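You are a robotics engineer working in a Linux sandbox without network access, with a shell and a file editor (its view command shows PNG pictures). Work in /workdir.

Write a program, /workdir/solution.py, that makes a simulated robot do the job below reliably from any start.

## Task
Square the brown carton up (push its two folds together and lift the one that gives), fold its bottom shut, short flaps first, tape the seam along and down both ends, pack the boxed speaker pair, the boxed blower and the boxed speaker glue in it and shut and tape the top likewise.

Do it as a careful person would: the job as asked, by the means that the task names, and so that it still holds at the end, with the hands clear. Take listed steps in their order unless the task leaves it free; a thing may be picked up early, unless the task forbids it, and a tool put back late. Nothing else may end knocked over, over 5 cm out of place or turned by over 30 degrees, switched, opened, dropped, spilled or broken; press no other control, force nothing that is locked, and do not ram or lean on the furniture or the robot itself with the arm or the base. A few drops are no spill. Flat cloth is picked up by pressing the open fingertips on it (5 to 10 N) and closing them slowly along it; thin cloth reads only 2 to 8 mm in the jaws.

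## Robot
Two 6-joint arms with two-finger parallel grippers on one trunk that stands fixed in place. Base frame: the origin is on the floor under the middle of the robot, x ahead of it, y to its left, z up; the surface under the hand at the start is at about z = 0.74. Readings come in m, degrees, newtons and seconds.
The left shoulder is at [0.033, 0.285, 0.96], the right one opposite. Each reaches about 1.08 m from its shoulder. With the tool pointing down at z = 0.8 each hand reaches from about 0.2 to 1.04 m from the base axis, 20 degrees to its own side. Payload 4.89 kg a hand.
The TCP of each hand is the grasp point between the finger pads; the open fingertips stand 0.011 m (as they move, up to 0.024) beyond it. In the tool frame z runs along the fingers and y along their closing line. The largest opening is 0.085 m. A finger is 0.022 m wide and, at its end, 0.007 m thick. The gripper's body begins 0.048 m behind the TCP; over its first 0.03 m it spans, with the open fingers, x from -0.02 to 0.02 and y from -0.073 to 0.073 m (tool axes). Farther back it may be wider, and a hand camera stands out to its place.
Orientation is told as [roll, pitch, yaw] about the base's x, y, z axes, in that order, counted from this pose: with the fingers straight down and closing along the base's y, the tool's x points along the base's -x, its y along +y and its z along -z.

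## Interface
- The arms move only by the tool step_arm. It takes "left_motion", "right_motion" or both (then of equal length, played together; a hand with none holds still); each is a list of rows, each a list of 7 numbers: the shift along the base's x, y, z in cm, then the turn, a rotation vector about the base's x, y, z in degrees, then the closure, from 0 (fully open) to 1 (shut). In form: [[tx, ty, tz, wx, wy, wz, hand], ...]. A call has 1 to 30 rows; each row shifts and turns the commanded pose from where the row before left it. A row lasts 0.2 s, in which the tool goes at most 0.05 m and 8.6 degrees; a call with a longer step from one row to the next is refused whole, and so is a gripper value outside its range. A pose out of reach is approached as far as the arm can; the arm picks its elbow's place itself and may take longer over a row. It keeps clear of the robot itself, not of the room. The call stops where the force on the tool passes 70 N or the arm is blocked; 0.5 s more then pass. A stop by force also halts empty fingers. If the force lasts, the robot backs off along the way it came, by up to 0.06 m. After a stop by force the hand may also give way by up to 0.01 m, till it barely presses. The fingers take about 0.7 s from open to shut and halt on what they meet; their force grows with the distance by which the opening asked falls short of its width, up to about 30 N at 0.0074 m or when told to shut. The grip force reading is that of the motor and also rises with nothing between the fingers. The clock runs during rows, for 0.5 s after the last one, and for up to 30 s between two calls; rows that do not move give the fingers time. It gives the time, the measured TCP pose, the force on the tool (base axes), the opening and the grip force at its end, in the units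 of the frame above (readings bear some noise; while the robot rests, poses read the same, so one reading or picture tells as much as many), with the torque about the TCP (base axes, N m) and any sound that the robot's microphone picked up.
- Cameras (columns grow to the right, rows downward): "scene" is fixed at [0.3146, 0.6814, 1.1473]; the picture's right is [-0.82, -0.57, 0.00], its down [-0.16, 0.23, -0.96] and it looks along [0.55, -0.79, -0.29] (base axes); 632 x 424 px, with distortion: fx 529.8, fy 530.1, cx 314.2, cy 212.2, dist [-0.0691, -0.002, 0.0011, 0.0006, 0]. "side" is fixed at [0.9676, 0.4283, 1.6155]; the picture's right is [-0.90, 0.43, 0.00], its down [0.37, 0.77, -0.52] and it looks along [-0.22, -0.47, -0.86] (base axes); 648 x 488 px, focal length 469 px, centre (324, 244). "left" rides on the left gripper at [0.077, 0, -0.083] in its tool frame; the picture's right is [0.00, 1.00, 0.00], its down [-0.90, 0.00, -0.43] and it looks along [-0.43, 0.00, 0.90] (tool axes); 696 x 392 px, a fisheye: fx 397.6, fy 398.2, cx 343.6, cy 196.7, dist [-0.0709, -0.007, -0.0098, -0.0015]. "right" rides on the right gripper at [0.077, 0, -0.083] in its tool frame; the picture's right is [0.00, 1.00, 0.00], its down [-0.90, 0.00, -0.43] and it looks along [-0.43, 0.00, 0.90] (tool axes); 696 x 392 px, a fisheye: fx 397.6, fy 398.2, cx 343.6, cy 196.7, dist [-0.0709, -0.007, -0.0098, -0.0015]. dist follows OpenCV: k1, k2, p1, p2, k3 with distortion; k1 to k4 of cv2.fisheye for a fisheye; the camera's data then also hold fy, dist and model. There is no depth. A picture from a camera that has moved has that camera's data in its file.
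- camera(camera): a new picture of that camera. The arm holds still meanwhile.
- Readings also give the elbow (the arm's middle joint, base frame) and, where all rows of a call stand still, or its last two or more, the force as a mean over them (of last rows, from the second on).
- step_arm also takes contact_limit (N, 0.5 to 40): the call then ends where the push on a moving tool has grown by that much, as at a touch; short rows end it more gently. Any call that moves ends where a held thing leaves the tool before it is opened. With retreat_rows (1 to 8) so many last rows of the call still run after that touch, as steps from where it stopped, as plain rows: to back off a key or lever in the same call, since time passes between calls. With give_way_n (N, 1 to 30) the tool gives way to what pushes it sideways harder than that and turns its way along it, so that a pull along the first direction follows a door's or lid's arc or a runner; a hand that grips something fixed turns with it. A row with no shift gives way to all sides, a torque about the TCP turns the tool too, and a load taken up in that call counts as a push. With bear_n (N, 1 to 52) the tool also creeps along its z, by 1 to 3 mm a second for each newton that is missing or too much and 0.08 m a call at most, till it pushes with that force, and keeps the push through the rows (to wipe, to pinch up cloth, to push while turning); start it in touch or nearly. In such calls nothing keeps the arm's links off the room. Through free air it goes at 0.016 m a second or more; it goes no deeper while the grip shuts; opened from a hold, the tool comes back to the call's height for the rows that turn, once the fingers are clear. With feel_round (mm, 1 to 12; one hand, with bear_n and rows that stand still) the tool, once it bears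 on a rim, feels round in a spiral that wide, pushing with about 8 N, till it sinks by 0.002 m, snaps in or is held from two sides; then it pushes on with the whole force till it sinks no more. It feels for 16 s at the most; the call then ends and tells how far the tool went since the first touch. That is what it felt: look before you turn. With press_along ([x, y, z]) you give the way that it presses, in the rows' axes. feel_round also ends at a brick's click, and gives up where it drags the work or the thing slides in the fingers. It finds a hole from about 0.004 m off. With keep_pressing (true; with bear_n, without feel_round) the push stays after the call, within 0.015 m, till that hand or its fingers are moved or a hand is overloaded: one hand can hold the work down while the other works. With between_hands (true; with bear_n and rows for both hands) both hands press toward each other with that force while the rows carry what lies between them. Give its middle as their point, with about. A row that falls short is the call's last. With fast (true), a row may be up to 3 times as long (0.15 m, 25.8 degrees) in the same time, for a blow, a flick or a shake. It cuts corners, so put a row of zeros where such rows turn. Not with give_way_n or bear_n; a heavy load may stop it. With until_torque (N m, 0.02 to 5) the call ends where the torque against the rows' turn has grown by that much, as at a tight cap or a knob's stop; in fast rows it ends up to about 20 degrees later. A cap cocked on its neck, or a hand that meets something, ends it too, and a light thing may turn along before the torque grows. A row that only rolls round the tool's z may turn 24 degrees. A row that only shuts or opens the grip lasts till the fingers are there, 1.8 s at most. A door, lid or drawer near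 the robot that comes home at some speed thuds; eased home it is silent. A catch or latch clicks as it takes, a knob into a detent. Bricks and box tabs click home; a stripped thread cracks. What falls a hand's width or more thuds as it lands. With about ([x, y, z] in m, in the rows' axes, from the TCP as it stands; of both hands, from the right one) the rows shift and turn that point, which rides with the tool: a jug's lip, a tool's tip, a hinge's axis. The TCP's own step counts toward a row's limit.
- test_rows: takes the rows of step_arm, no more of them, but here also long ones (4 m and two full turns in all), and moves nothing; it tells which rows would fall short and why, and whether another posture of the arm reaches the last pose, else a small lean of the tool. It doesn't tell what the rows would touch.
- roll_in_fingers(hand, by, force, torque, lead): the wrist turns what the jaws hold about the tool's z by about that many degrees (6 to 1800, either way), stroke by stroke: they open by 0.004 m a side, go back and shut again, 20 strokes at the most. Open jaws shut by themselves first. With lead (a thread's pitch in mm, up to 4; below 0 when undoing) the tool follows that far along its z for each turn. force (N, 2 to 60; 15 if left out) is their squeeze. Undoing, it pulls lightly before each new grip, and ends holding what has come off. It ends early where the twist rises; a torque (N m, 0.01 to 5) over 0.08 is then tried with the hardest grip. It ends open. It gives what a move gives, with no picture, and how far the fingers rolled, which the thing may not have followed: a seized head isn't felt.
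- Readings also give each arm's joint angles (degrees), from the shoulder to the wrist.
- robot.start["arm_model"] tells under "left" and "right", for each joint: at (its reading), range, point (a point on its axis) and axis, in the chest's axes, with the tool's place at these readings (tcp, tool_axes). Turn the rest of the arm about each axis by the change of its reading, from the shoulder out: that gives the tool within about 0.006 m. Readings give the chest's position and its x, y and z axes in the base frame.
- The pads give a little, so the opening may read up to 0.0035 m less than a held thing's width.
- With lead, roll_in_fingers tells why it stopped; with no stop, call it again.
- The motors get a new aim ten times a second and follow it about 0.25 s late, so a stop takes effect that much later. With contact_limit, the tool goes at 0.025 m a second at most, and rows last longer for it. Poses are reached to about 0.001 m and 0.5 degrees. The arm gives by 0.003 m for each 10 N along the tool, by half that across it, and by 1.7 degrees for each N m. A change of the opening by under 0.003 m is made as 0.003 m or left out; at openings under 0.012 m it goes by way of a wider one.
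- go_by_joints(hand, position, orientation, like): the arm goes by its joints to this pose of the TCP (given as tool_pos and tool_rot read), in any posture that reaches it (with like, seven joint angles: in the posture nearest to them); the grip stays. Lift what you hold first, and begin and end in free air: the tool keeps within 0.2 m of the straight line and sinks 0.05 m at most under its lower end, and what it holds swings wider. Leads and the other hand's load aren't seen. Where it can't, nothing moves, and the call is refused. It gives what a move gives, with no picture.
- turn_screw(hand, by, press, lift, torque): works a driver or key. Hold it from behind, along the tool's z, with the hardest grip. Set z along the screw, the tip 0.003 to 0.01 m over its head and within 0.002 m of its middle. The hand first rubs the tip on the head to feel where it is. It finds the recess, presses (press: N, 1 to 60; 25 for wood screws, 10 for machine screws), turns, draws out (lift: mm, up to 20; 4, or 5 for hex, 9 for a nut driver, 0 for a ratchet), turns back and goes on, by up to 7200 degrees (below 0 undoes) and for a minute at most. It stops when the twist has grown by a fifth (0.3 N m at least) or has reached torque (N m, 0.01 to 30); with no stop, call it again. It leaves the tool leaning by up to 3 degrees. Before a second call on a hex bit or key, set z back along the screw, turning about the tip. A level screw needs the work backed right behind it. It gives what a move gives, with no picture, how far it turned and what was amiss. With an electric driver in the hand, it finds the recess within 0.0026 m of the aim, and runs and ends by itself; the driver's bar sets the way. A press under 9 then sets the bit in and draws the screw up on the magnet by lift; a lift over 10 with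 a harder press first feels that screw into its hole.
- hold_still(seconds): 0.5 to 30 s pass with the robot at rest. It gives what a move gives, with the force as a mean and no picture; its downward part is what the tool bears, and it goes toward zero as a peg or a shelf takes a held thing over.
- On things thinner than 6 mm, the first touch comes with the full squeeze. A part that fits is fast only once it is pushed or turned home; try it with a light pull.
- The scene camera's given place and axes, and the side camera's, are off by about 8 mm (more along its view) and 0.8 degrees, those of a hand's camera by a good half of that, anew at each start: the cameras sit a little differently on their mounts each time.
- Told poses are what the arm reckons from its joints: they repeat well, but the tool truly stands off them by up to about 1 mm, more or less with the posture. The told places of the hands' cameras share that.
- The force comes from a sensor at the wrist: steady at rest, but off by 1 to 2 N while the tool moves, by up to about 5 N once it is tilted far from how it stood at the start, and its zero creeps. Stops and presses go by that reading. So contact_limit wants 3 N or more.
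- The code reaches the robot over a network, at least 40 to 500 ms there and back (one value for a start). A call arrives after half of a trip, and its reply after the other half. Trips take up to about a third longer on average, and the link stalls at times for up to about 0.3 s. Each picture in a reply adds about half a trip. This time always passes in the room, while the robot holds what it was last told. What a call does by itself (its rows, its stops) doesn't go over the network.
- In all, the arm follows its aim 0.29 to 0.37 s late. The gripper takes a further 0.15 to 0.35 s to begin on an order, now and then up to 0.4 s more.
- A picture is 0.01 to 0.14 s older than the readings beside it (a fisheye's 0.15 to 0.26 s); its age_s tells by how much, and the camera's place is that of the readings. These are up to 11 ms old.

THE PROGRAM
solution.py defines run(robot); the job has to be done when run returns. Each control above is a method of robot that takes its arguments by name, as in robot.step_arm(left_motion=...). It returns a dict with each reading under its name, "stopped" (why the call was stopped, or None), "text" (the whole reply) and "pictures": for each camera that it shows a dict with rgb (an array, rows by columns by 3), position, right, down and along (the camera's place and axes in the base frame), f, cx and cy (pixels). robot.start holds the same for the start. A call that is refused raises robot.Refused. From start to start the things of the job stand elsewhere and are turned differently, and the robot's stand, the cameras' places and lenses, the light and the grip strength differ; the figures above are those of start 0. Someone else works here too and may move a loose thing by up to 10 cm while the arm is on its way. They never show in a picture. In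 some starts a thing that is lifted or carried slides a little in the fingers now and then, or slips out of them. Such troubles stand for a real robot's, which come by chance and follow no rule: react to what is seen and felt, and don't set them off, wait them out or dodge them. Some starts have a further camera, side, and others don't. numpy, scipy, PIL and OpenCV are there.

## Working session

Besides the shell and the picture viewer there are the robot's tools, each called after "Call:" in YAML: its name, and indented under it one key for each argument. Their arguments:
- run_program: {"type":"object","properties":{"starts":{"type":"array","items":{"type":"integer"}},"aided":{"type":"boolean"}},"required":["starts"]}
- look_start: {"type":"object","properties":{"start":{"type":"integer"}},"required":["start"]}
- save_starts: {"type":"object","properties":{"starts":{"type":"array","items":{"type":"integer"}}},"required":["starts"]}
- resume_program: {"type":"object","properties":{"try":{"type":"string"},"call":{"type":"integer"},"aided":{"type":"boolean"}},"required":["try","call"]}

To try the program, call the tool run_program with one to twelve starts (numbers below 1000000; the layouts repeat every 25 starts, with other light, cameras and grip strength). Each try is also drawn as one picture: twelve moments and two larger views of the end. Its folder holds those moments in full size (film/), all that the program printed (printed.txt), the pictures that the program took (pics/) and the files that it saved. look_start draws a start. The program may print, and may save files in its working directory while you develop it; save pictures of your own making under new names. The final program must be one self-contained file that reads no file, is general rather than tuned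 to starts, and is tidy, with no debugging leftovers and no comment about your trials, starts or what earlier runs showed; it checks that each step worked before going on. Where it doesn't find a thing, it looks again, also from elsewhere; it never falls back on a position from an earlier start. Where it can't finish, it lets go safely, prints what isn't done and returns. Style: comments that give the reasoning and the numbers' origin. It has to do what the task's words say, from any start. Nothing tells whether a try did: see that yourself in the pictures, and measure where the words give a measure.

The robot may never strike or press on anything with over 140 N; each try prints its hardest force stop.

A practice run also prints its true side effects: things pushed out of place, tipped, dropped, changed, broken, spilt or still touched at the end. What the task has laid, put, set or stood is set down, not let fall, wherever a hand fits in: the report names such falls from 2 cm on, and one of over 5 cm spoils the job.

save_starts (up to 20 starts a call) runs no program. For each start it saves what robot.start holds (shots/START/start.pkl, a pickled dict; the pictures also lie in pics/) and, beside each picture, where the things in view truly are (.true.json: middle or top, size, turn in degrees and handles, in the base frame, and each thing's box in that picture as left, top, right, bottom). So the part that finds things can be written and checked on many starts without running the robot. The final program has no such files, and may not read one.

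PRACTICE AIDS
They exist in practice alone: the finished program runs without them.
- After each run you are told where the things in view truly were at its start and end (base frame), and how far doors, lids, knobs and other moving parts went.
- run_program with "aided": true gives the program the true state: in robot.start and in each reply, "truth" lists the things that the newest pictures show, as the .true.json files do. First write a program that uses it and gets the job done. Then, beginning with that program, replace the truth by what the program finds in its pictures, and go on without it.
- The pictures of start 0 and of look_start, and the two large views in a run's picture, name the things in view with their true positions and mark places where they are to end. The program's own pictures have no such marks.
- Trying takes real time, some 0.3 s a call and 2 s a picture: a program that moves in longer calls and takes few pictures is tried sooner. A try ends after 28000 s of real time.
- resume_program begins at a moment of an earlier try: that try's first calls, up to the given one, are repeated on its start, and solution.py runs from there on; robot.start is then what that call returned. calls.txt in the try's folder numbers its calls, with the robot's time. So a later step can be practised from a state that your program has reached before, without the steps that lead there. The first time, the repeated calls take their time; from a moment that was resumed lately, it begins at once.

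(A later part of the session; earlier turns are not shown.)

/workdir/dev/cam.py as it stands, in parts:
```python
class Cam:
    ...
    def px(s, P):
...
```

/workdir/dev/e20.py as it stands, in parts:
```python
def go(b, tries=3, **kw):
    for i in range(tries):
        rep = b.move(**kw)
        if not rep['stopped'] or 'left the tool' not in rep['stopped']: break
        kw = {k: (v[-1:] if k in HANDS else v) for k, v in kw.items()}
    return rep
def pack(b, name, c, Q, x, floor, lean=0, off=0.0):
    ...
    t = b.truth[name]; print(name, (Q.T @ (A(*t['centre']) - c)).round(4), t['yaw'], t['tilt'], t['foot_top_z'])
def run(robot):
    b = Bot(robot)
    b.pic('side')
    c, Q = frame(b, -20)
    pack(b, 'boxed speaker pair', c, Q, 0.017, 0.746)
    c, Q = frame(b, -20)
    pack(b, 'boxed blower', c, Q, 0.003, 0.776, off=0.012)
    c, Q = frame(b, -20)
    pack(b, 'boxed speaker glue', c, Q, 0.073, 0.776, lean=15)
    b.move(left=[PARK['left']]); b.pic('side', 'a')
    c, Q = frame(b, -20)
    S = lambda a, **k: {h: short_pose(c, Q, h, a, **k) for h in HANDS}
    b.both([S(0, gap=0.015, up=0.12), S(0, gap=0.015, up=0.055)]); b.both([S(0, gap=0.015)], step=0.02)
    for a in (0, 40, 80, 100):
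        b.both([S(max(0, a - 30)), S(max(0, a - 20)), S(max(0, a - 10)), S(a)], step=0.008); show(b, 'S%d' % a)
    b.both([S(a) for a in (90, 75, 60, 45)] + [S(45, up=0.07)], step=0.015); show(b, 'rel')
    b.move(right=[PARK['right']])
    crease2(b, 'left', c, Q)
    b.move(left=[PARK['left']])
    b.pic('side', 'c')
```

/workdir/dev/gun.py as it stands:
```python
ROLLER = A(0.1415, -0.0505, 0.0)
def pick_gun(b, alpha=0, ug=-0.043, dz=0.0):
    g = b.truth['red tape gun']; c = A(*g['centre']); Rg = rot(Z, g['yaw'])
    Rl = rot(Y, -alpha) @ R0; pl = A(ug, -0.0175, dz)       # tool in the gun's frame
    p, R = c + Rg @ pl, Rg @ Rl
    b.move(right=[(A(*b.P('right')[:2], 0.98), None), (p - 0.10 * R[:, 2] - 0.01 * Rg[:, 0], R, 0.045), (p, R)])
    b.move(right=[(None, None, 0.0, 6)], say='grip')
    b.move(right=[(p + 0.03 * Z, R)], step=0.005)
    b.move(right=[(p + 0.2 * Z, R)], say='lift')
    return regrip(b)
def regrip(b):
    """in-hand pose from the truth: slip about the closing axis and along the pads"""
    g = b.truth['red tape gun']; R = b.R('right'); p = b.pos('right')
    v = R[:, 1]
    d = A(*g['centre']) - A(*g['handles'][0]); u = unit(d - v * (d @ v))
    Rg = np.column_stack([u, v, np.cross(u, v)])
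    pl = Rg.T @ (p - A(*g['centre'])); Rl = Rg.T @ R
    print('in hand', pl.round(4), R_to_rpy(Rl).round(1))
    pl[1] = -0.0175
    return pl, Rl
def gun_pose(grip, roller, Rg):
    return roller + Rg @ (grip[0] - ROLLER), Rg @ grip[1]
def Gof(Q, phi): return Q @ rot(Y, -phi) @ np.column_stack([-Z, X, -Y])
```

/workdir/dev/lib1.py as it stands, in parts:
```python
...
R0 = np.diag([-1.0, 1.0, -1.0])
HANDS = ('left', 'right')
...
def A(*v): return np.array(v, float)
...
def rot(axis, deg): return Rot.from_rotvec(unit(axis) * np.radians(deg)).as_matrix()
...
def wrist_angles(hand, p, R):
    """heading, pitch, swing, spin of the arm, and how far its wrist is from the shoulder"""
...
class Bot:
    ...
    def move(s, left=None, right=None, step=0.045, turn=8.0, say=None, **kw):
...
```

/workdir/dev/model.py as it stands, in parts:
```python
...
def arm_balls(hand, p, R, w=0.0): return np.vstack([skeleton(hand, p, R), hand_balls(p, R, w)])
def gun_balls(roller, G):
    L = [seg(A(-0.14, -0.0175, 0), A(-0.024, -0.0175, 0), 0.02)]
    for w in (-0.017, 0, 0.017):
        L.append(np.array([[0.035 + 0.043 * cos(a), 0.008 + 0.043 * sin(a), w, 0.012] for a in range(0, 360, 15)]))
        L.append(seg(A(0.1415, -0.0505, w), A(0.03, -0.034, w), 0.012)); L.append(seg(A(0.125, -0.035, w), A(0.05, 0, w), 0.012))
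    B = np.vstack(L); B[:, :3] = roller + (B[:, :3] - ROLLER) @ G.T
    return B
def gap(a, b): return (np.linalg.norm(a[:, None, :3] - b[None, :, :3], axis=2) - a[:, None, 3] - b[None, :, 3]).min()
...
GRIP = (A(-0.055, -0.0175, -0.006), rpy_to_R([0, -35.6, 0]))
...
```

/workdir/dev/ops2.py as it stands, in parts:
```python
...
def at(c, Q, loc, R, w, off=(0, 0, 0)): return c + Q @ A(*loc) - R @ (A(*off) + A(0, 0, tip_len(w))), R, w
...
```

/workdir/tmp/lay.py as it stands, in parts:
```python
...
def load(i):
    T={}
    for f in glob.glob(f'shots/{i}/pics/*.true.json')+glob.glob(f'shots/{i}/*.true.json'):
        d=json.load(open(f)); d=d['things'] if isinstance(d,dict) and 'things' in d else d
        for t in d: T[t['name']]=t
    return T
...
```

Call:
resume_program:
  try: "039_start24"
  call: 213
  aided: true

```text
start 24: the program crashed; ended at 419 s after 1 calls; force stops 0; side effects: none; picture: runs/040_start24/film.png
truly, at the start (base frame, m): brown carton middle [0.704, -0.16, 0.742], turned -90.0 degrees; boxed speaker pair middle [0.946, -0.048, 0.755], turned -102.0 degrees; brown carton inside top [0.659, -0.16, 0.818], turned -90.0 degrees; boxed blower middle [0.713, 0.082, 0.755], turned -160.0 degrees; boxed speaker glue middle [0.812, 0.091, 0.758], turned -96.0 degrees; brown carton right bottom flap middle [0.619, -0.345, 0.744], turned to -0.0 degrees (shut 90.0, open 0.0); brown carton back bottom flap middle [0.615, -0.31, 0.751], turned to 0.0 degrees (shut 90.0, open 0.0); brown carton back wall middle [0.704, -0.31, 0.751], turned to 178.0 degrees (shut 90.0, open 0.0); brown carton back top flap middle [0.793, -0.31, 0.751], turned to 0.0 degrees (shut 90.0, open 0.0); red tape gun middle [0.818, -0.589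, 0.769], turned 13.0 degrees; brown carton front bottom flap middle [0.615, -0.16, 0.742], turned to 0.0 degrees (shut 90.0, open 0.0); brown carton left bottom flap middle [0.619, -0.125, 0.748], turned to 0.0 degrees (shut 90.0, open 0.0); brown carton left wall middle [0.704, -0.125, 0.748], turned to 2.0 degrees (shut 90.0, open 0.0); brown carton front top flap middle [0.793, -0.16, 0.742], turned to 0.0 degrees (shut 90.0, open 0.0); brown carton left top flap middle [0.789, -0.125, 0.748], turned to 0.0 degrees (shut 90.0, open 0.0)
truly, at the end (base frame, m): brown carton middle [0.711, -0.174, 0.792], turned 161.0 degrees; boxed speaker pair middle [0.946, -0.048, 0.755], turned -102.0 degrees; boxed blower middle [0.713, 0.085, 0.755], turned -161.0 degrees; boxed speaker glue middle [0.812, 0.091, 0.758], turned -96.0 degrees; brown carton front top flap middle [0.711, -0.174, 0.881], turned to 0.8 degrees (shut 90.0, open 0.0); brown carton back top flap middle [0.753, -0.028, 0.881], turned to 1.2 degrees (shut 90.0, open 0.0); brown carton right top flap middle [0.626, -0.065, 0.877], turned to 0.6 degrees (shut 90.0, open 0.0); brown carton left top flap middle [0.838, -0.136, 0.877], turned to 0.0 degrees (shut 90.0, open 0.0); red tape gun middle [0.817, -0.59, 0.769], turned 13.0 degrees; brown carton right wall middle [0.626, -0.065, 0.792], turned to 87.5 degrees (shut 90.0, open 0.0); brown carton back wall middle [0.753, -0.027, 0.792], turned to 92.5 degrees (shut 90.0, open 0.0)
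truly, parts that move: brown carton right bottom flap turns from 90 (shut) to 0 (open) degrees: -0 at the start, -0 to 94.4 on the way, 91.2 at the end; brown carton back bottom flap turns from 90 (shut) to 0 (open) degrees: 0 at the start, 0 to 90.4 on the way, 90.2 at the end; brown carton back wall turns from 90 (shut) to 0 (open) degrees: 178 at the start, 92.5 to 178 on the way, 92.5 at the end; brown carton back top flap turns from 90 (shut) to 0 (open) degrees: 0 at the start, 0 to 2 on the way, 1.2 at the end; brown carton front bottom flap turns from 90 (shut) to 0 (open) degrees: 0 at the start, 0 to 90.3 on the way, 90.2 at the end; brown carton left bottom flap turns from 90 (shut) to 0 (open) degrees: 0 at the start, 0 to 94.8 on the way, 91.8 at the end; brown carton left wall turns from 90 (shut) to 0 (open) degrees: 2 at the start, 2 to 87.5 on the way, 87.5 at the end; brown carton front top flap turns from 90 (shut) to 0 (open) degrees: 0 at the start, 0 to 0.9 on the way, 0.8 at the end
Traceback (most recent call last):
  File "solution.py", line 346, in run
    c, Q = frame(b, -20)
           ~~~~~^^^^^^^^
  File "solution.py", line 271, in frame
    l, r, f, k = C(' left wall'), C(' right wall'), C(''), C(' back wall')
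                 ~^^^^^^^^^^^^^^
  File "solution.py", line 270, in <lambda>
    T = b.truth; C = lambda n: A(*T['brown carton' + n]['centre'])
                                  ~^^^^^^^^^^^^^^^^^^^^
KeyError: 'brown carton left wall'
```

```bash
cd /workdir/dev; cat >> ops2.py <<'E'
def frame(b, like):
    T = b.truth; C = lambda n: A(*T['brown carton' + n]['centre'])
    yaw = (T['brown carton']['yaw'] - like + 90) % 180 - 90 + like
    return (C('') + C(' back wall')) / 2 + 0.051 * Z, rot(Z, yaw)
E
cat lib1.py cam.py gun.py ops.py ops2.py e20.py > ../solution.py
```

```text
(no output)
```

Call:
resume_program:
  try: "039_start24"
  call: 213
  aided: true

```text
start 24: the program crashed; ended at 422 s after 2 calls; force stops 0; side effects: none; picture: runs/041_start24/film.png
truly, at the start (base frame, m): brown carton middle [0.704, -0.16, 0.742], turned -90.0 degrees; boxed speaker pair middle [0.946, -0.048, 0.755], turned -102.0 degrees; brown carton inside top [0.659, -0.16, 0.818], turned -90.0 degrees; boxed blower middle [0.713, 0.082, 0.755], turned -160.0 degrees; boxed speaker glue middle [0.812, 0.091, 0.758], turned -96.0 degrees; brown carton right bottom flap middle [0.619, -0.345, 0.744], turned to -0.0 degrees (shut 90.0, open 0.0); brown carton back bottom flap middle [0.615, -0.31, 0.751], turned to 0.0 degrees (shut 90.0, open 0.0); brown carton back wall middle [0.704, -0.31, 0.751], turned to 178.0 degrees (shut 90.0, open 0.0); brown carton back top flap middle [0.793, -0.31, 0.751], turned to 0.0 degrees (shut 90.0, open 0.0); red tape gun middle [0.818, -0.589, 0.769], turned 13.0 degrees; brown carton front bottom flap middle [0.615, -0.16, 0.742], turned to 0.0 degrees (shut 90.0, open 0.0); brown carton left bottom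 flap middle [0.619, -0.125, 0.748], turned to 0.0 degrees (shut 90.0, open 0.0); brown carton left wall middle [0.704, -0.125, 0.748], turned to 2.0 degrees (shut 90.0, open 0.0); brown carton front top flap middle [0.793, -0.16, 0.742], turned to 0.0 degrees (shut 90.0, open 0.0); brown carton left top flap middle [0.789, -0.125, 0.748], turned to 0.0 degrees (shut 90.0, open 0.0)
truly, at the end (base frame, m): brown carton middle [0.711, -0.174, 0.792], turned 161.0 degrees; boxed speaker pair middle [0.946, -0.048, 0.755], turned -102.0 degrees; boxed blower middle [0.713, 0.085, 0.755], turned -161.0 degrees; boxed speaker glue middle [0.812, 0.091, 0.758], turned -96.0 degrees; brown carton back top flap middle [0.753, -0.028, 0.881], turned to 1.2 degrees (shut 90.0, open 0.0); brown carton left top flap middle [0.838, -0.136, 0.877], turned to 0.0 degrees (shut 90.0, open 0.0); brown carton back wall middle [0.753, -0.027, 0.792], turned to 92.5 degrees (shut 90.0, open 0.0); brown carton right top flap middle [0.626, -0.065, 0.877], turned to 0.6 degrees (shut 90.0, open 0.0); brown carton front top flap middle [0.711, -0.174, 0.881], turned to 0.8 degrees (shut 90.0, open 0.0); brown carton left wall middle [0.838, -0.136, 0.792], turned to 87.5 degrees (shut 90.0, open 0.0); brown carton right wall middle [0.626, -0.065, 0.792], turned to 87.5 degrees (shut 90.0, open 0.0); brown carton left bottom flap middle [0.801, -0.126, 0.747], turned to 91.8 degrees (shut 90.0, open 0.0); brown carton right bottom flap middle [0.663, -0.076, 0.746], turned to 91.2 degrees (shut 90.0, open 0.0); brown carton front bottom flap middle [0.723, -0.138, 0.742], turned to 90.2 degrees (shut 90.0, open 0.0); red tape gun middle [0.817, -0.59, 0.769], turned 13.0 degrees
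truly, parts that move: brown carton right bottom flap turns from 90 (shut) to 0 (open) degrees: -0 at the start, -0 to 91.2 on the way, 91.2 at the end; brown carton back bottom flap turns from 90 (shut) to 0 (open) degrees: 0 at the start, 0 to 0 on the way, 0 at the end; brown carton back wall turns from 90 (shut) to 0 (open) degrees: 178 at the start, 92.5 to 178 on the way, 92.5 at the end; brown carton back top flap turns from 90 (shut) to 0 (open) degrees: 0 at the start, 0 to 1.2 on the way, 1.2 at the end; brown carton front bottom flap turns from 90 (shut) to 0 (open) degrees: 0 at the start, 0 to 90.2 on the way, 90.2 at the end; brown carton left bottom flap turns from 90 (shut) to 0 (open) degrees: 0 at the start, 0 to 91.8 on the way, 91.8 at the end; brown carton left wall turns from 90 (shut) to 0 (open) degrees: 2 at the start, 2 to 87.5 on the way, 87.5 at the end; brown carton front top flap turns from 90 (shut) to 0 (open) degrees: 0 at the start, 0 to 0.8 on the way, 0.8 at the end
SHORT left [ 0.946 -0.048  0.828] [0.8329 0.0481 1.049 ] [array([ 20.158,  -0.   ,  90.   , -81.842]), np.float64(0.9)] []
Traceback (most recent call last):
  File "solution.py", line 351, in run
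    pack(b, 'boxed speaker pair', c, Q, 0.017, 0.746)
    ~~~~^^^^^^^^^^^^^^^^^^^^^^^^^^^^^^^^^^^^^^^^^^^^^
  File "solution.py", line 337, in pack
    b.move(left=[(A(*b.P('left')[:2], 1.05),), (A(*(g + Rb @ pl)[:2], 1.05), Rb @ Rl, W + 0.02), P(g + 0.06 * Z, Rb)])
    ~~~~~~^^^^^^^^^^^^^^^^^^^^^^^^^^^^^^^^^^^^^^^^^^^^^^^^^^^^^^^^^^^^^^^^^^^^^^^^^^^^^^^^^^^^^^^^^^^^^^^^^^^^^^^^^^^^
  File "solution.py", line 98, in move
    print('SHORT', h, t[j - 1].p.round(3), s.pos(h), [np.round(x, 3) for x in wrist_angles(h, *t[j - 1][:2])], heard(rep)); raise RuntimeError('short')
                                                                                                                            ^^^^^^^^^^^^^^^^^^^^^^^^^^^
RuntimeError: short
```

```bash
cd /workdir/dev; python - <<'E'
s=open('e20.py').read()
s=s.replace("def run(robot):","""def slide(b, name, path, lean=32):
    t = b.truth[name]; g = A(*t['centre']); g[2] = t['foot_top_z'][1]
    R = rot(Z, -25) @ rot(Y, -lean) @ R0
    P = lambda p: (p - R @ A(0.011, 0, 0.0245), R, 0.0)
    b.move(left=[P(g + 0.2 * Z), P(g + 0.015 * Z)])
    b.move(left=[P(g - 0.01 * Z)], step=0.003, contact_limit=5, say='touch')
    for d in path:
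        b.move(left=[(b.P('left') + d,)], step=0.012, bear_n=7, press_along=[0, 0, -1], say='slide'); print(b.truth[name])
    go(b, left=[(b.P('left') + 0.1 * Z,)])
def run(robot):""").replace("    c, Q = frame(b, -20)\n    pack(b, 'boxed speaker pair'","    slide(b, 'boxed speaker pair', [A(0, 0.1, 0), A(0, 0.14, 0), A(-0.08, 0.02, 0)])\n    c, Q = frame(b, -20)\n    pack(b, 'boxed speaker pair'")
open('e20.py','w').write(s)
E
cat lib1.py cam.py gun.py ops.py ops2.py e20.py > ../solution.py
```

```text
(no output)
```

Call:
resume_program:
  try: "039_start24"
  call: 213
  aided: true

```text
start 24: the program crashed; ended at 459 s after 17 calls; force stops 0; side effects: none; picture: runs/042_start24/film.png
truly, at the start (base frame, m): brown carton middle [0.704, -0.16, 0.742], turned -90.0 degrees; boxed speaker pair middle [0.946, -0.048, 0.755], turned -102.0 degrees; brown carton inside top [0.659, -0.16, 0.818], turned -90.0 degrees; boxed blower middle [0.713, 0.082, 0.755], turned -160.0 degrees; boxed speaker glue middle [0.812, 0.091, 0.758], turned -96.0 degrees; brown carton right bottom flap middle [0.619, -0.345, 0.744], turned to -0.0 degrees (shut 90.0, open 0.0); brown carton back bottom flap middle [0.615, -0.31, 0.751], turned to 0.0 degrees (shut 90.0, open 0.0); brown carton back wall middle [0.704, -0.31, 0.751], turned to 178.0 degrees (shut 90.0, open 0.0); brown carton back top flap middle [0.793, -0.31, 0.751], turned to 0.0 degrees (shut 90.0, open 0.0); red tape gun middle [0.818, -0.589, 0.769], turned 13.0 degrees; brown carton front bottom flap middle [0.615, -0.16, 0.742], turned to 0.0 degrees (shut 90.0, open 0.0); brown carton left bottom flap middle [0.619, -0.125, 0.748], turned to 0.0 degrees (shut 90.0, open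 0.0); brown carton left wall middle [0.704, -0.125, 0.748], turned to 2.0 degrees (shut 90.0, open 0.0); brown carton front top flap middle [0.793, -0.16, 0.742], turned to 0.0 degrees (shut 90.0, open 0.0); brown carton left top flap middle [0.789, -0.125, 0.748], turned to 0.0 degrees (shut 90.0, open 0.0)
truly, at the end (base frame, m): brown carton middle [0.711, -0.174, 0.792], turned 161.0 degrees; boxed speaker pair middle [0.746, -0.107, 0.762], turned -19.0 degrees; boxed blower middle [0.713, 0.085, 0.755], turned -161.0 degrees; boxed speaker glue middle [0.812, 0.091, 0.758], turned -96.0 degrees; brown carton front top flap middle [0.711, -0.174, 0.881], turned to 0.8 degrees (shut 90.0, open 0.0); brown carton back top flap middle [0.753, -0.028, 0.881], turned to 1.2 degrees (shut 90.0, open 0.0); brown carton left top flap middle [0.838, -0.136, 0.877], turned to 0.0 degrees (shut 90.0, open 0.0); brown carton right top flap middle [0.626, -0.065, 0.877], turned to 0.6 degrees (shut 90.0, open 0.0); brown carton back wall middle [0.754, -0.027, 0.792], turned to 92.5 degrees (shut 90.0, open 0.0); brown carton left wall middle [0.838, -0.136, 0.792], turned to 87.5 degrees (shut 90.0, open 0.0); brown carton right wall middle [0.626, -0.065, 0.792], turned to 87.5 degrees (shut 90.0, open 0.0); brown carton left bottom flap middle [0.802, -0.126, 0.746], turned to 89.9 degrees (shut 90.0, open 0.0); brown carton front bottom flap middle [0.723, -0.138, 0.742], turned to 90.2 degrees (shut 90.0, open 0.0); brown carton right bottom flap middle [0.663, -0.076, 0.746], turned to 89.9 degrees (shut 90.0, open 0.0); red tape gun middle [0.817, -0.59, 0.769], turned 13.0 degrees
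truly, parts that move: brown carton right bottom flap turns from 90 (shut) to 0 (open) degrees: -0 at the start, -0 to 91.2 on the way, 89.9 at the end; brown carton back bottom flap turns from 90 (shut) to 0 (open) degrees: 0 at the start, 0 to 0 on the way, 0 at the end; brown carton back wall turns from 90 (shut) to 0 (open) degrees: 178 at the start, 92.5 to 178 on the way, 92.5 at the end; brown carton back top flap turns from 90 (shut) to 0 (open) degrees: 0 at the start, 0 to 1.2 on the way, 1.2 at the end; brown carton front bottom flap turns from 90 (shut) to 0 (open) degrees: 0 at the start, 0 to 90.2 on the way, 90.2 at the end; brown carton left bottom flap turns from 90 (shut) to 0 (open) degrees: 0 at the start, 0 to 91.8 on the way, 89.9 at the end; brown carton left wall turns from 90 (shut) to 0 (open) degrees: 2 at the start, 2 to 87.5 on the way, 87.5 at the end; brown carton front top flap turns from 90 (shut) to 0 (open) degrees: 0 at the start, 0 to 0.8 on the way, 0.8 at the end
.77]}
slide t=431.0 stopped:  left p=[0.9424, 0.193, 0.7955] r=[-0.1, -32.5, -25.3] F=[-0.2, -2.7, 6.6] w=0.0000 g=17
{'name': 'boxed speaker pair', 'centre': [0.947, 0.185, 0.755], 'size': [0.15, 0.052, 0.03], 'yaw': -102.0, 'tilt': 0, 'foot_top_z': [0.74, 0.77]}
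slide t=433.1 stopped:  left p=[0.8632, 0.2148, 0.7953] r=[0.0, -32.5, -25.3] F=[1.5, -0.5, 5.6] w=0.0000 g=17
{'name': 'boxed speaker pair', 'centre': [0.873, 0.206, 0.755], 'size': [0.15, 0.052, 0.03], 'yaw': -101.0, 'tilt': 0, 'foot_top_z': [0.74, 0.77]}
grip t=442.8 stopped:  left p=[0.8722, 0.2056, 0.7648] r=[-0.1, 0.4, -100.8] F=[-0.2, 0.1, 0.9] w=0.0513 g=27
over t=446.7 stopped:  left p=[0.7471, -0.1064, 0.9904] r=[0.0, 0.4, -19.0] F=[-0.2, 0.2, -0.3] w=0.0513 g=27
in t=450.2 stopped:  left p=[0.7469, -0.1067, 0.7837] r=[-0.2, 0.4, -19.1] F=[-0.2, -0.3, -0.5] w=0.0513 g=27
in      c=[0.711, -0.174, 0.792] y161 t90 w  88 b  92  91  90   ? t   0   1   1   1 FL[-0. -0. -0.] FR[-0. -1.  1.]
down t=452.0 stopped: stopped in row 6 (left hand): the force on the tool changed by as much left p=[0.7471, -0.1066, 0.7723] r=[-0.1, 0.4, -19.1] F=[-1.5, 0.6, 1.5] w=0.0513 g=26
out     c=[0.711, -0.174, 0.792] y161 t90 w  88 b  90  90  90   ? t   0   1   1   1 FL[-0.  0.  0.] FR[ 0. -1.  1.]
boxed speaker pair [ 0.0154 -0.0016 -0.081 ] -19.0 0 [0.747, 0.777]
SHORT left [0.724 0.089 0.827] [ 0.7465 -0.1055  1.03  ] [array([16.09, -0.  , 90.  , 35.09]), np.float64(0.639)] []
Traceback (most recent call last):
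  File "solution.py", line 363, in run
    pack(b, 'boxed blower', c, Q, 0.003, 0.776, off=0.012)
    ~~~~^^^^^^^^^^^^^^^^^^^^^^^^^^^^^^^^^^^^^^^^^^^^^^^^^^
  File "solution.py", line 337, in pack
    b.move(left=[(A(*b.P('left')[:2], 1.05),), (A(*(g + Rb @ pl)[:2], 1.05), Rb @ Rl, W + 0.02), P(g + 0.06 * Z, Rb)])
    ~~~~~~^^^^^^^^^^^^^^^^^^^^^^^^^^^^^^^^^^^^^^^^^^^^^^^^^^^^^^^^^^^^^^^^^^^^^^^^^^^^^^^^^^^^^^^^^^^^^^^^^^^^^^^^^^^^
  File "solution.py", line 98, in move
    print('SHORT', h, t[j - 1].p.round(3), s.pos(h), [np.round(x, 3) for x in wrist_angles(h, *t[j - 1][:2])], heard(rep)); raise RuntimeError('short')
                                                                                                                            ^^^^^^^^^^^^^^^^^^^^^^^^^^^
RuntimeError: short
```

```bash
cd /workdir; python - <<'E'
import json
for t in json.load(open('shots/24/pics/000_side.true.json')): print(t['name'],t['size'])
E
cat > tmp/k.py <<'E'
exec(open('/workdir/dev/model.py').read()); exec(open('/workdir/dev/ops2.py').read())
def scan(c,yaw):
    Q=rot(Z,yaw); out={}
    HA=at(c,Q,(-0.055,0,0),Q@rot(Y,-25)@R0,0.07,(0.011,0,0)); HB=at(c,Q,(0,0.055,0),Q@rot(X,-45)@rot(Z,90)@R0,0.08,(-0.011,0,0))
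    dR=[];g=[];sw=[]
    for L,path in ((HA,[(0.15,-0.06,-5),(0.12,0.01,-5),(0.0,0.01,-5)]),(HB,[(0,0.01,-5),(-0.02,0.01,20),(-0.05,0.01,45),(-0.125,0.01,62),(-0.125,-0.06,62),(-0.125,-0.06,41),(-0.16,-0.06,45)])):
        BL=arm_balls('left',*L)
        for x,z,phi in path:
            r=c+Q@A(x,0,z);G=Gof(Q,phi);p,R=gun_pose(GRIP,r,G);q,d=wrist_angles('right',p,R);dR.append(d);sw.append(q[2])
            g.append(min(gap(BL,arm_balls('right',p,R,0.022)),gap(BL,gun_balls(r,G))))
    dL=[wrist_angles('left',*P[:2])[1] for P in (HA,HB)]
    ca=A(c[0],c[1],0.843)
    pk=[wrist_angles('left',ca+Q@A(x,0,z),Q@rot(Y,-l)@R0)[1] for x,z,l in((0.02,0.115,0),(0.075,0.115,15))]
    cr=wrist_angles('right',c+Q@A(0.1,0,0.12),Q@rot(X,12)@rot(Z,-90)@R0)[1]
    return 'R %.2f-%.2f sw %.0f gap %.3f L %.2f %.2f pack %.2f %.2f crease %.2f'%(min(dR),max(dR),min(sw),min(g),*dL,*pk,cr)
for cx in (0.68,0.77):
  for cy in (-0.1,-0.04,0.02):
    for yaw in (-10,-20,-30):
        print(cx,cy,yaw,scan(A(cx,cy,0.917),yaw),'|',scan(A(cx,cy,0.843),yaw)[:27])
E
python tmp/k.py
```

```text
0.68 -0.1 -10 R 0.21-0.73 sw 36 gap 0.013 L 0.60 0.63 pack 0.75 0.74 crease 0.71 | R 0.21-0.71 sw 36 gap 0.013
0.68 -0.1 -20 R 0.27-0.68 sw 37 gap 0.013 L 0.58 0.67 pack 0.76 0.74 crease 0.69 | R 0.27-0.66 sw 37 gap 0.013
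0.68 -0.1 -30 R 0.34-0.64 sw 40 gap 0.013 L 0.57 0.71 pack 0.76 0.74 crease 0.68 | R 0.33-0.62 sw 40 gap 0.013
0.68 -0.04 -10 R 0.26-0.73 sw 36 gap 0.013 L 0.55 0.61 pack 0.72 0.71 crease 0.73 | R 0.26-0.71 sw 36 gap 0.013
0.68 -0.04 -20 R 0.33-0.69 sw 38 gap 0.013 L 0.54 0.65 pack 0.72 0.71 crease 0.71 | R 0.32-0.67 sw 38 gap 0.013
0.68 -0.04 -30 R 0.39-0.64 sw 42 gap 0.013 L 0.54 0.70 pack 0.72 0.71 crease 0.70 | R 0.38-0.63 sw 42 gap 0.013
0.68 0.02 -10 R 0.32-0.75 sw 37 gap 0.013 L 0.52 0.59 pack 0.69 0.67 crease 0.75 | R 0.32-0.73 sw 37 gap 0.013
0.68 0.02 -20 R 0.38-0.70 sw 40 gap 0.013 L 0.51 0.64 pack 0.69 0.67 crease 0.74 | R 0.38-0.69 sw 40 gap 0.013
0.68 0.02 -30 R 0.45-0.66 sw 45 gap 0.013 L 0.50 0.68 pack 0.69 0.67 crease 0.72 | R 0.44-0.64 sw 45 gap 0.013
0.77 -0.1 -10 R 0.28-0.81 sw 36 gap 0.013 L 0.66 0.71 pack 0.82 0.81 crease 0.79 | R 0.28-0.80 sw 36 gap 0.013
0.77 -0.1 -20 R 0.33-0.77 sw 37 gap 0.013 L 0.65 0.75 pack 0.82 0.81 crease 0.77 | R 0.33-0.75 sw 37 gap 0.013
0.77 -0.1 -30 R 0.39-0.72 sw 40 gap 0.013 L 0.64 0.80 pack 0.83 0.81 crease 0.76 | R 0.39-0.71 sw 40 gap 0.013
0.77 -0.04 -10 R 0.33-0.82 sw 36 gap 0.013 L 0.62 0.69 pack 0.79 0.78 crease 0.81 | R 0.33-0.80 sw 36 gap 0.013
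0.77 -0.04 -20 R 0.38-0.77 sw 38 gap 0.013 L 0.61 0.74 pack 0.79 0.78 crease 0.79 | R 0.38-0.76 sw 38 gap 0.013
0.77 -0.04 -30 R 0.44-0.73 sw 42 gap 0.013 L 0.61 0.78 pack 0.79 0.78 crease 0.77 | R 0.44-0.72 sw 42 gap 0.013
0.77 0.02 -10 R 0.37-0.83 sw 37 gap 0.013 L 0.59 0.68 pack 0.76 0.75 crease 0.83 | R 0.37-0.82 sw 37 gap 0.013
0.77 0.02 -20 R 0.43-0.79 sw 40 gap 0.013 L 0.58 0.72 pack 0.76 0.75 crease 0.81 | R 0.43-0.77 sw 40 gap 0.013
0.77 0.02 -30 R 0.49-0.74 sw 45 gap 0.011 L 0.58 0.77 pack 0.76 0.75 crease 0.79 | R 0.49-0.73 sw 45 gap 0.013Traceback (most recent call last):
  File "<stdin>", line 2, in <module>
TypeError: string indices must be integers, not 'str'
```

```bash
cd /workdir; cat > tmp/col.py <<'E'
exec(open('dev/lib1.py').read()); exec(open('dev/cam.py').read())
import sys; sys.path.insert(0,'tmp'); from lay import load
for n,t in load(24).items(): print(n,t['size'],end='; ')
print()
rows={}
for i in range(25):
    s=pickle.load(open(f'shots/{i}/start.pkl','rb')); T=load(i)
    for h in HANDS:
        c=Cam(s['pictures'][h]); L=np.log(cv2.GaussianBlur(c.rgb,(0,0),1).astype(float)+4)
        f=np.dstack([L[...,0]-L[...,2],L[...,0]-L[...,1],L[...,1]])
        def samp(P):
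            q=c.px(P).round().astype(int); ok=(q[:,0]>15)&(q[:,0]<680)&(q[:,1]>0)&(q[:,1]<230)
            return np.median(f[q[ok,1],q[ok,0]],0) if ok.sum()>0.25*len(P) else None
        rs=np.random.RandomState(0).uniform(-1,1,(400,2))
        tab=samp(np.c_[0.78+0.1*rs[:,0],(0.17 if h=='left' else -0.5)+0.17*rs[:,1],np.full(400,0.74)])
        if tab is None: continue
        rows.setdefault('table(abs)',[]).append(tab)
        fl=samp(np.c_[0.52+0.03*rs[:,0],c.o[1]+0.1*rs[:,1],np.full(400,0.74)])
        if fl is not None and i!=21: rows.setdefault('floor',[]).append(fl-tab)
        for n in ('brown carton','boxed speaker pair','boxed blower','boxed speaker glue'):
            t=T[n]; v=samp(A(*t['centre'][:2],t['foot_top_z'][1])+np.c_[rs*A(*t['size'][:2])*0.4,np.zeros(400)]@rot(Z,t['yaw']).T)
            if v is not None: rows.setdefault(n,[]).append(v-tab)
for k,v in rows.items():
    v=np.array(v); print(k,len(v),'min',v.min(0).round(2),'med',np.median(v,0).round(2),'max',v.max(0).round(2))
E
python tmp/col.py; ls runs/042_start24/pics | head -4
```

```text
brown carton [0.22, 0.101, 0.004]; boxed speaker pair [0.15, 0.052, 0.03]; brown carton inside [0.208, 0.138]; boxed blower [0.078, 0.056, 0.03]; boxed speaker glue [0.05, 0.05, 0.036]; 262_side.json
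262_side.png
263_side.json
263_side.pngTraceback (most recent call last):
  File "/workdir/tmp/col.py", line 3, in <module>
    for n,t in load(24).items(): print(n,t['size'],end='; ')
                                         ~^^^^^^^^
KeyError: 'size'
```

```bash
cd /workdir; sed -i "s/^for n,t in load(24).items(): print.*/print(load(24)['brown carton left bottom flap'])/" tmp/col.py; python tmp/col.py
```

```text
{'name': 'brown carton left bottom flap', 'centre': [0.619, -0.125, 0.748], 'handles': [[0.589, -0.149, 0.749]], 'moves': 'turns', 'axis': [0.0, -1.0, 0.03], 'pivot': [0.657, -0.125, 0.748], 'now': 0.0, 'shut_open': [90.0, 0.0], 'box': [22, 122, 124, 195]}

table(abs) 22 min [0.08 0.01 4.53] med [0.21 0.07 5.  ] max [0.43 0.17 5.13]
floor 9 min [-0.2  -0.07 -0.27] med [-0.18 -0.06 -0.21] max [-0.16 -0.05 -0.15]
boxed blower 8 min [ 0.79  0.41 -0.5 ] med [ 0.99  0.48 -0.27] max [1.14 0.51 0.19]
brown carton 10 min [ 0.3   0.12 -0.29] med [ 0.34  0.15 -0.16] max [0.36 0.17 0.  ]
boxed speaker glue 12 min [-0.33 -0.62 -0.31] med [-0.27 -0.52 -0.12] max [-0.26 -0.44  0.06]
boxed speaker pair 2 min [-0.85 -0.38 -0.54] med [-0.79 -0.34 -0.43] max [-0.74 -0.31 -0.32]
```

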